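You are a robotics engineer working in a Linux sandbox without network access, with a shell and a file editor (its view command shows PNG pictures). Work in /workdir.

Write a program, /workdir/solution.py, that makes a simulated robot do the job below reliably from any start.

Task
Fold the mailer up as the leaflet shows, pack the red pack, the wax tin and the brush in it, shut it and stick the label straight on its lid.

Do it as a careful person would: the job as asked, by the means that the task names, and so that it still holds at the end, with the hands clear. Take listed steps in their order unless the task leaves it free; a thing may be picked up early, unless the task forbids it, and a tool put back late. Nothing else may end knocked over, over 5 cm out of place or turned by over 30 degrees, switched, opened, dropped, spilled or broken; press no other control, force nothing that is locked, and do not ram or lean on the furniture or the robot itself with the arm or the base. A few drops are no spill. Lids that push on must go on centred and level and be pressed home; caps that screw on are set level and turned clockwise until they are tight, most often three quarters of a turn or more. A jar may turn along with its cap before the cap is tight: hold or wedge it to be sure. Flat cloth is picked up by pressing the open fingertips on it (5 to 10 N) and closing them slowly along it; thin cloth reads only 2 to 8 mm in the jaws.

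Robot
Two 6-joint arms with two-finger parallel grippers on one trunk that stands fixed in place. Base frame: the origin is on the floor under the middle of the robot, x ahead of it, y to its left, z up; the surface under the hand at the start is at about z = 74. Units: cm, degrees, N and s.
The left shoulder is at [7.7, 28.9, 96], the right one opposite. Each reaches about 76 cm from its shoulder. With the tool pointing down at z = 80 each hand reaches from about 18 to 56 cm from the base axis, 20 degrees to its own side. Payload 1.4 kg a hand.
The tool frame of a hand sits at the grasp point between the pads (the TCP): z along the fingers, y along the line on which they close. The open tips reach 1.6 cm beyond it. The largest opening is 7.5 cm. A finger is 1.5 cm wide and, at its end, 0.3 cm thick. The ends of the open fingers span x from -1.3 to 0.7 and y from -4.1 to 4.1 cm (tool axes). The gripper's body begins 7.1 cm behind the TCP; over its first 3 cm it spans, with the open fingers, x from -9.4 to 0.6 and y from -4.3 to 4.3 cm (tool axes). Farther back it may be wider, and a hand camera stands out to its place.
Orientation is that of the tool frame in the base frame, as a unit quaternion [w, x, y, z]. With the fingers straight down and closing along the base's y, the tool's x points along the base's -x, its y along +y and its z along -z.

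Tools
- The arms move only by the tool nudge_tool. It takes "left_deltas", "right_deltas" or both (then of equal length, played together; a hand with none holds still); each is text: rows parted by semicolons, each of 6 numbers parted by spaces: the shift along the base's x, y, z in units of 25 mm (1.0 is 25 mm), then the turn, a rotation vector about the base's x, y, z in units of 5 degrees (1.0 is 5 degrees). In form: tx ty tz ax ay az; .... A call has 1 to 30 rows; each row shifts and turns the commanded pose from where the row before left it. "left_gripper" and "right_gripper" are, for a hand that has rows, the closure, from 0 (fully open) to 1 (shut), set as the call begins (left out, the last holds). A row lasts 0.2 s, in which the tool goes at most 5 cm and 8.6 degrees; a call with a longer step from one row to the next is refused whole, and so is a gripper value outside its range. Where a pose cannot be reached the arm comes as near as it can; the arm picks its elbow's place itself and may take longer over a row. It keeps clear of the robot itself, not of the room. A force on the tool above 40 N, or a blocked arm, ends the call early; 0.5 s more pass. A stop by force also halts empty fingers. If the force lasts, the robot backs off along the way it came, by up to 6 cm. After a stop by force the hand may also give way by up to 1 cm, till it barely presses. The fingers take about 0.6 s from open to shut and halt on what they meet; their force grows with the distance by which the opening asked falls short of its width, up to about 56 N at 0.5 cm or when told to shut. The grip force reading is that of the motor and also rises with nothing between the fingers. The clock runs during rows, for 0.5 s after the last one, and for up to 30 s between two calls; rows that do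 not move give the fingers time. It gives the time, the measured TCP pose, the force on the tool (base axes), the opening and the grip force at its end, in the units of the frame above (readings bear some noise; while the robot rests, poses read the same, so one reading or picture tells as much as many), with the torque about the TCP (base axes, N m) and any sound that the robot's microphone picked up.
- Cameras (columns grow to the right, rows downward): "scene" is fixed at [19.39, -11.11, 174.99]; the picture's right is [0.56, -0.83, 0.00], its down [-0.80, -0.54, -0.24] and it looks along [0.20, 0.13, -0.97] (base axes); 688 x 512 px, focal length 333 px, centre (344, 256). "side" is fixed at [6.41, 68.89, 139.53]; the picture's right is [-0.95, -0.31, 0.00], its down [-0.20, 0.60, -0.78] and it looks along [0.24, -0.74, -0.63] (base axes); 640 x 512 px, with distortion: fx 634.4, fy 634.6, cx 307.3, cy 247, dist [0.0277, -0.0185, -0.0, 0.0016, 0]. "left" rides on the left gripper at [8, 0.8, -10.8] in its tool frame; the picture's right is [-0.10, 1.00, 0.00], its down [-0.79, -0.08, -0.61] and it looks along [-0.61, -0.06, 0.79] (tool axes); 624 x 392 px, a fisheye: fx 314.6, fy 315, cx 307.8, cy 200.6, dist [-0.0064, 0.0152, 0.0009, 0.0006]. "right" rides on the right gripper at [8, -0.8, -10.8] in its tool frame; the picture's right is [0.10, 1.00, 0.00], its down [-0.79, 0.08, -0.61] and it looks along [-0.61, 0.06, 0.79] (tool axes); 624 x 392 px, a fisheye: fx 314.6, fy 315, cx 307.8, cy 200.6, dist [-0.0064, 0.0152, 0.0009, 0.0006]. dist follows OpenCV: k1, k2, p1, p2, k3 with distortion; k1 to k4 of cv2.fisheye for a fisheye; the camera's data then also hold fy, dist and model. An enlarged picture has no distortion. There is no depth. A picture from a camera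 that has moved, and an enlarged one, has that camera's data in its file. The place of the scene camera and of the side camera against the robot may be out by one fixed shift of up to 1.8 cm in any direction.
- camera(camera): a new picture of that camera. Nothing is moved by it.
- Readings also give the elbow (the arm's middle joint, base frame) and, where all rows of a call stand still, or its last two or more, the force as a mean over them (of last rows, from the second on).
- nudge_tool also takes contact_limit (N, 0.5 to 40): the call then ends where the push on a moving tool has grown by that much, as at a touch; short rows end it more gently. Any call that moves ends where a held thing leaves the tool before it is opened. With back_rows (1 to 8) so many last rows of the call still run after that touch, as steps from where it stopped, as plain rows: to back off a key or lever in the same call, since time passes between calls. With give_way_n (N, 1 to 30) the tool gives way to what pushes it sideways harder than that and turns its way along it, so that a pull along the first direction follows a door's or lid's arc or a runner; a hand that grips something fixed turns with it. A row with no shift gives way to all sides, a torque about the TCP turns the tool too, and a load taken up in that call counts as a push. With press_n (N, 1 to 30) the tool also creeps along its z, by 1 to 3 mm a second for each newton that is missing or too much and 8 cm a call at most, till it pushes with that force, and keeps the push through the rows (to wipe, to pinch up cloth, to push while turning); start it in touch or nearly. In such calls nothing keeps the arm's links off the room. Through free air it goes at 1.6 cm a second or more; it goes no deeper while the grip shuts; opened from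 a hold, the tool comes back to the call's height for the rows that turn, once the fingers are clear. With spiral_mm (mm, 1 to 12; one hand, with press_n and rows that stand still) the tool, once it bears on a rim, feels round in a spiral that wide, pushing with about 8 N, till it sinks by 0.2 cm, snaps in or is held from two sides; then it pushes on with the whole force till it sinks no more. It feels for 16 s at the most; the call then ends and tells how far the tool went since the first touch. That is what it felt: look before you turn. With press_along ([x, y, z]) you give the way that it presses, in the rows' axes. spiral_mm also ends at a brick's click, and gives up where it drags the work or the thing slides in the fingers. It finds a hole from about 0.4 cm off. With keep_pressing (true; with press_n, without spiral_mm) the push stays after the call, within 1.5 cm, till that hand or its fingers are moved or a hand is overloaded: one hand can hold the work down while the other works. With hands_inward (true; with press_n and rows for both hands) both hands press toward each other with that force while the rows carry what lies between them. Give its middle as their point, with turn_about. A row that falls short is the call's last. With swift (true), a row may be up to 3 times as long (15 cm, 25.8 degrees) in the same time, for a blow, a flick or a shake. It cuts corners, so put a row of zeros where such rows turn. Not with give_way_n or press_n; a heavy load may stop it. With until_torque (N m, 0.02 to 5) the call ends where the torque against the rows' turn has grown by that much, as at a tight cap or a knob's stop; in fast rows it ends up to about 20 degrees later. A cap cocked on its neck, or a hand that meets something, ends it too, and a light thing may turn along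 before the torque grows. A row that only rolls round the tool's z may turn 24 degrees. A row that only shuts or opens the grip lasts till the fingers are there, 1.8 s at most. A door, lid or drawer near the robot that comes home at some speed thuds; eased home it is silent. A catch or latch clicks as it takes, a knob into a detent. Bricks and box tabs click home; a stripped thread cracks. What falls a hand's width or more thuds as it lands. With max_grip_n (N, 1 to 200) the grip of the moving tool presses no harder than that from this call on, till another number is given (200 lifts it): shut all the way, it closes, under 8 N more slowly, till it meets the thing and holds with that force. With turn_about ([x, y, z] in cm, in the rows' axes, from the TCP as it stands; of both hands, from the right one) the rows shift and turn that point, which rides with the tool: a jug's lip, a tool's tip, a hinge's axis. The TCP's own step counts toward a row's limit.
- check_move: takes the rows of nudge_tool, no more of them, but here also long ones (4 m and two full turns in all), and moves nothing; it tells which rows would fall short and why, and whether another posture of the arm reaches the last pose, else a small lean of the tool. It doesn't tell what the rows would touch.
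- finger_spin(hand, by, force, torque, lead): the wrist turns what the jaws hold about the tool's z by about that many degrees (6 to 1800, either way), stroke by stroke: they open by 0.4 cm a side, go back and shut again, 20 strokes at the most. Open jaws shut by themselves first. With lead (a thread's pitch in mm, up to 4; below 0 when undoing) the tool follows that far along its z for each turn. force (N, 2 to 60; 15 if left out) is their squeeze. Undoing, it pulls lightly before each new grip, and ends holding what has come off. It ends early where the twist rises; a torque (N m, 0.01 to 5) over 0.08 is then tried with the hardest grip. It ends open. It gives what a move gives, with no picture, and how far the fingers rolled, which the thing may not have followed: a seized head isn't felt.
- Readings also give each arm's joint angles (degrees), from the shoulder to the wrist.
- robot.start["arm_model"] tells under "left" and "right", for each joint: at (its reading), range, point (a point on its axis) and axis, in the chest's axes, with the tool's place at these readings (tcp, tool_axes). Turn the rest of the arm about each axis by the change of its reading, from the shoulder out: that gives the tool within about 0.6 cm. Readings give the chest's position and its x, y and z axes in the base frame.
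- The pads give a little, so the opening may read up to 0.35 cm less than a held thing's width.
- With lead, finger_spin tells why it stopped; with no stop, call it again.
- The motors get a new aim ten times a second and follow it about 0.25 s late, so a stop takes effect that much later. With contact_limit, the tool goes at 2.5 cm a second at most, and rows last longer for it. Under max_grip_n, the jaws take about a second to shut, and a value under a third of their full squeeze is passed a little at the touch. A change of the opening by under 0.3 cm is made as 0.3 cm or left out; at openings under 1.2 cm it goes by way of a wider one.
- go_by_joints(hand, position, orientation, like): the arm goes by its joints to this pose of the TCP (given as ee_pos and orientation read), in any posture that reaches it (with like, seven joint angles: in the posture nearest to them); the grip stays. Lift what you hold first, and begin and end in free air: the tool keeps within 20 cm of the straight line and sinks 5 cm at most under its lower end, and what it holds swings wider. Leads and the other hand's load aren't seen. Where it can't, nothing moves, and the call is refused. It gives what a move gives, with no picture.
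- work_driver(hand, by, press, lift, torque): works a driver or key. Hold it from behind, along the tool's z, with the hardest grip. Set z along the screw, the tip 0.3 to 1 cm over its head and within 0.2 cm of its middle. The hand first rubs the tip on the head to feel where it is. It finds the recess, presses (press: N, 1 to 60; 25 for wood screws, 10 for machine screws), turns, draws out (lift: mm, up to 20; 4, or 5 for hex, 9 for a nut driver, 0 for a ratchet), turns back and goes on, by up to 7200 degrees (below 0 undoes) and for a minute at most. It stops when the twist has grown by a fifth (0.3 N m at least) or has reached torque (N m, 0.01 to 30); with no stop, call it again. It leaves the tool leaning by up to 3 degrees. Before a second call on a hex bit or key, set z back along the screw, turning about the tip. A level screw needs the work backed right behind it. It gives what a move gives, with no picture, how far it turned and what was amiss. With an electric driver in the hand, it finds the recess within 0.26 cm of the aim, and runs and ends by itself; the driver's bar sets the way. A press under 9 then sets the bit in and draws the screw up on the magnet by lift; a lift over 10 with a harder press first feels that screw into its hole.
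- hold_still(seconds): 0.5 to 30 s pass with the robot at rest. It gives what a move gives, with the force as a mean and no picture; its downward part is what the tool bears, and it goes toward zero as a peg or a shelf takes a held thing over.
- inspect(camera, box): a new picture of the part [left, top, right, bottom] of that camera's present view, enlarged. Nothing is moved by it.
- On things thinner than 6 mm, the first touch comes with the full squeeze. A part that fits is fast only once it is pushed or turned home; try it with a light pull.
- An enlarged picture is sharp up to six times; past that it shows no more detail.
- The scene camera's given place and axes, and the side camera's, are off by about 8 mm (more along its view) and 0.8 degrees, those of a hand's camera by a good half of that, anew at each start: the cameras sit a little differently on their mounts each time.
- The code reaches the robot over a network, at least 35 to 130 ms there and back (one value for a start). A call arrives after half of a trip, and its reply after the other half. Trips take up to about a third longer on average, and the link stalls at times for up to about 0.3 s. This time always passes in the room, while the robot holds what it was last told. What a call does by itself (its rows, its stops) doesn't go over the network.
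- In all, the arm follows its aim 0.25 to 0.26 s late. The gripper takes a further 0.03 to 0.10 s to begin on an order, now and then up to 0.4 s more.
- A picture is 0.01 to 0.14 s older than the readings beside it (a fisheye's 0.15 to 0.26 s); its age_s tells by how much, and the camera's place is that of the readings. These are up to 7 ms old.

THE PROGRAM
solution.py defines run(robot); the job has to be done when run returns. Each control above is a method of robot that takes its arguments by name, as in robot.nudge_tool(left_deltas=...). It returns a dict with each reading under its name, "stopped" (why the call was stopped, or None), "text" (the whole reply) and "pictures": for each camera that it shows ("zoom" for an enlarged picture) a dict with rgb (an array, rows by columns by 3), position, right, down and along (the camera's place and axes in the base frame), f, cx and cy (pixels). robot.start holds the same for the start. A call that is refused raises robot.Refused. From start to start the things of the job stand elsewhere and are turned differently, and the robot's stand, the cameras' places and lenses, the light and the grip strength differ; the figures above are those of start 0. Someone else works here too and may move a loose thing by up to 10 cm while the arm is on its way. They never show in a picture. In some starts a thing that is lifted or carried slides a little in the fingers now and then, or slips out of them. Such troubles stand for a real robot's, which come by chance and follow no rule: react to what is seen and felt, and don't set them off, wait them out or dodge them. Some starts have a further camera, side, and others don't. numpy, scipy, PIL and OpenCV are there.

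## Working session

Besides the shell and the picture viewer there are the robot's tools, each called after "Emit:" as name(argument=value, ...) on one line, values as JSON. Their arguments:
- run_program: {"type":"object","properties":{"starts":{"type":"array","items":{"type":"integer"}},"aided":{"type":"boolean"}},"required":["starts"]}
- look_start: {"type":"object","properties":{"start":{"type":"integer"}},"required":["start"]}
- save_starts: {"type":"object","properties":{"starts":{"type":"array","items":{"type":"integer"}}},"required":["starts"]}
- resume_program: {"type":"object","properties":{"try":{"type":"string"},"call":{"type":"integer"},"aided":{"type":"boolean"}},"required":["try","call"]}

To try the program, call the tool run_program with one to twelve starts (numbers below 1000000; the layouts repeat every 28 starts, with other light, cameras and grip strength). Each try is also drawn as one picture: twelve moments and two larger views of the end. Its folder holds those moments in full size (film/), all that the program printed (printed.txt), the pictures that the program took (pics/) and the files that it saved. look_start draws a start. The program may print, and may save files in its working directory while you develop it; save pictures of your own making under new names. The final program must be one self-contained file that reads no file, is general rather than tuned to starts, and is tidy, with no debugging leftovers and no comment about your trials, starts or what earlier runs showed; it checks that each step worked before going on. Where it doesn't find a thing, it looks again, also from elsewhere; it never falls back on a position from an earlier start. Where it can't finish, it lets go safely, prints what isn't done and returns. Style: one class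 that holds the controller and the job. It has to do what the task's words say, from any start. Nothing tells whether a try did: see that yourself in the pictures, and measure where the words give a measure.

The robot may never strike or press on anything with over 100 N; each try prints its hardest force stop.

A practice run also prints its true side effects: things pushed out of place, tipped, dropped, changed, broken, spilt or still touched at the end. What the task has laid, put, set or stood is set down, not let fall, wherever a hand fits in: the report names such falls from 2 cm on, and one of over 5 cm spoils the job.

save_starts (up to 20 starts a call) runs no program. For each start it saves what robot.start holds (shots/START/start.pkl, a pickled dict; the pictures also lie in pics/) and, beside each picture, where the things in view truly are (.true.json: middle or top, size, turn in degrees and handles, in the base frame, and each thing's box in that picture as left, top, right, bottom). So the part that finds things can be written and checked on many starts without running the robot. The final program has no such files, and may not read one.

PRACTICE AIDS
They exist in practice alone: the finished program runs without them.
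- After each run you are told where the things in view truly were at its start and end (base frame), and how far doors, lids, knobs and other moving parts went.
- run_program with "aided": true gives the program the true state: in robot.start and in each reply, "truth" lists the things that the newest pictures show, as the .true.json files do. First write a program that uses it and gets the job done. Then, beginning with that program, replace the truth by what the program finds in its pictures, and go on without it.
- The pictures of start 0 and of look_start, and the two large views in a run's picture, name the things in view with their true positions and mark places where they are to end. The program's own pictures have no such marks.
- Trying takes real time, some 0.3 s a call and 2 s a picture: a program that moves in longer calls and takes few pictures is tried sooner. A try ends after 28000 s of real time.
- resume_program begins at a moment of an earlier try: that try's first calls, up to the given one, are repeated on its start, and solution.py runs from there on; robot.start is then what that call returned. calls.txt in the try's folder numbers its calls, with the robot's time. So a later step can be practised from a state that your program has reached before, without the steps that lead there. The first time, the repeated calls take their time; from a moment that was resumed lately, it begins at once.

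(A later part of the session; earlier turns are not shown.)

View /workdir/tmp/a.png

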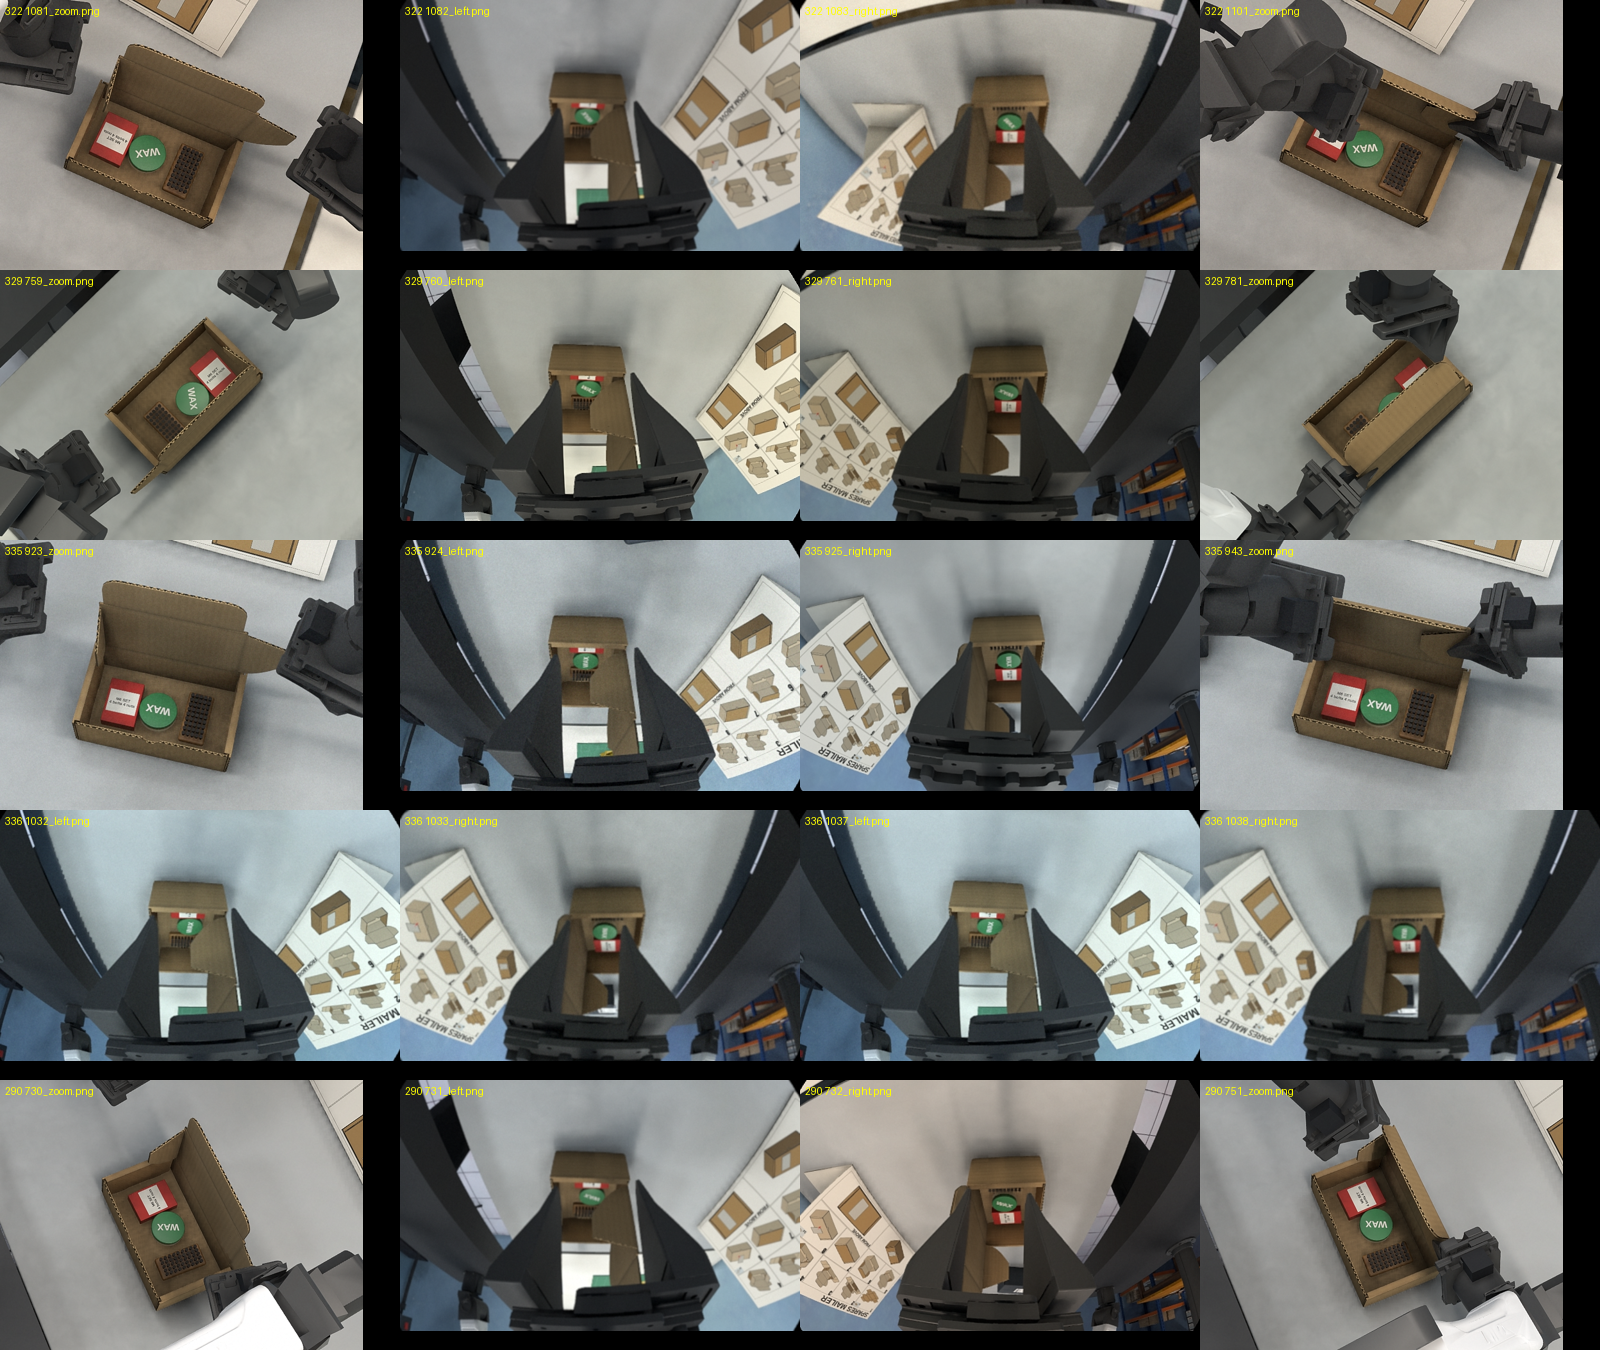

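View /workdir/tmp/b.png

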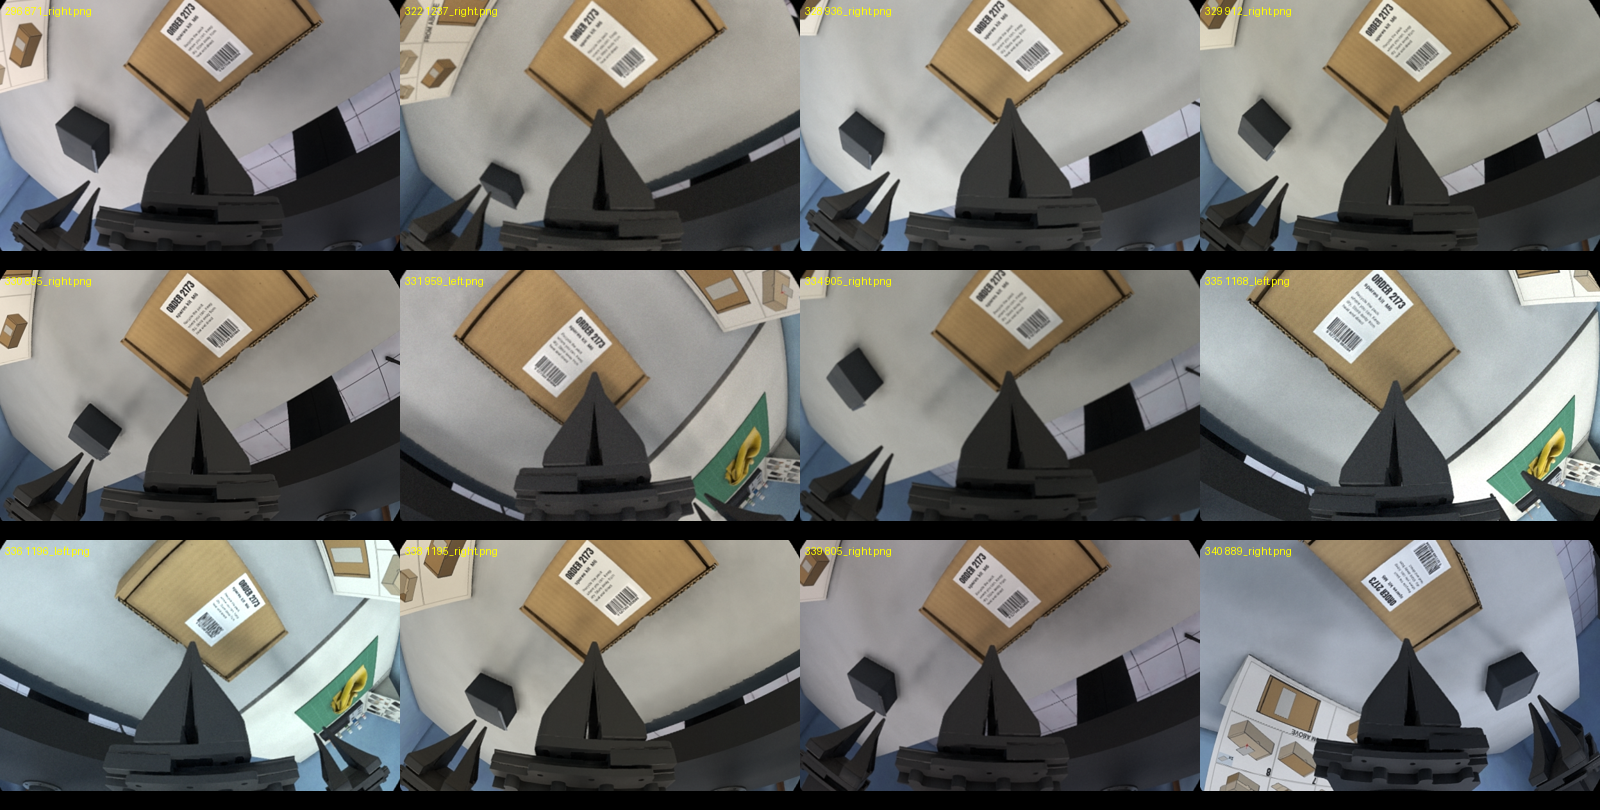

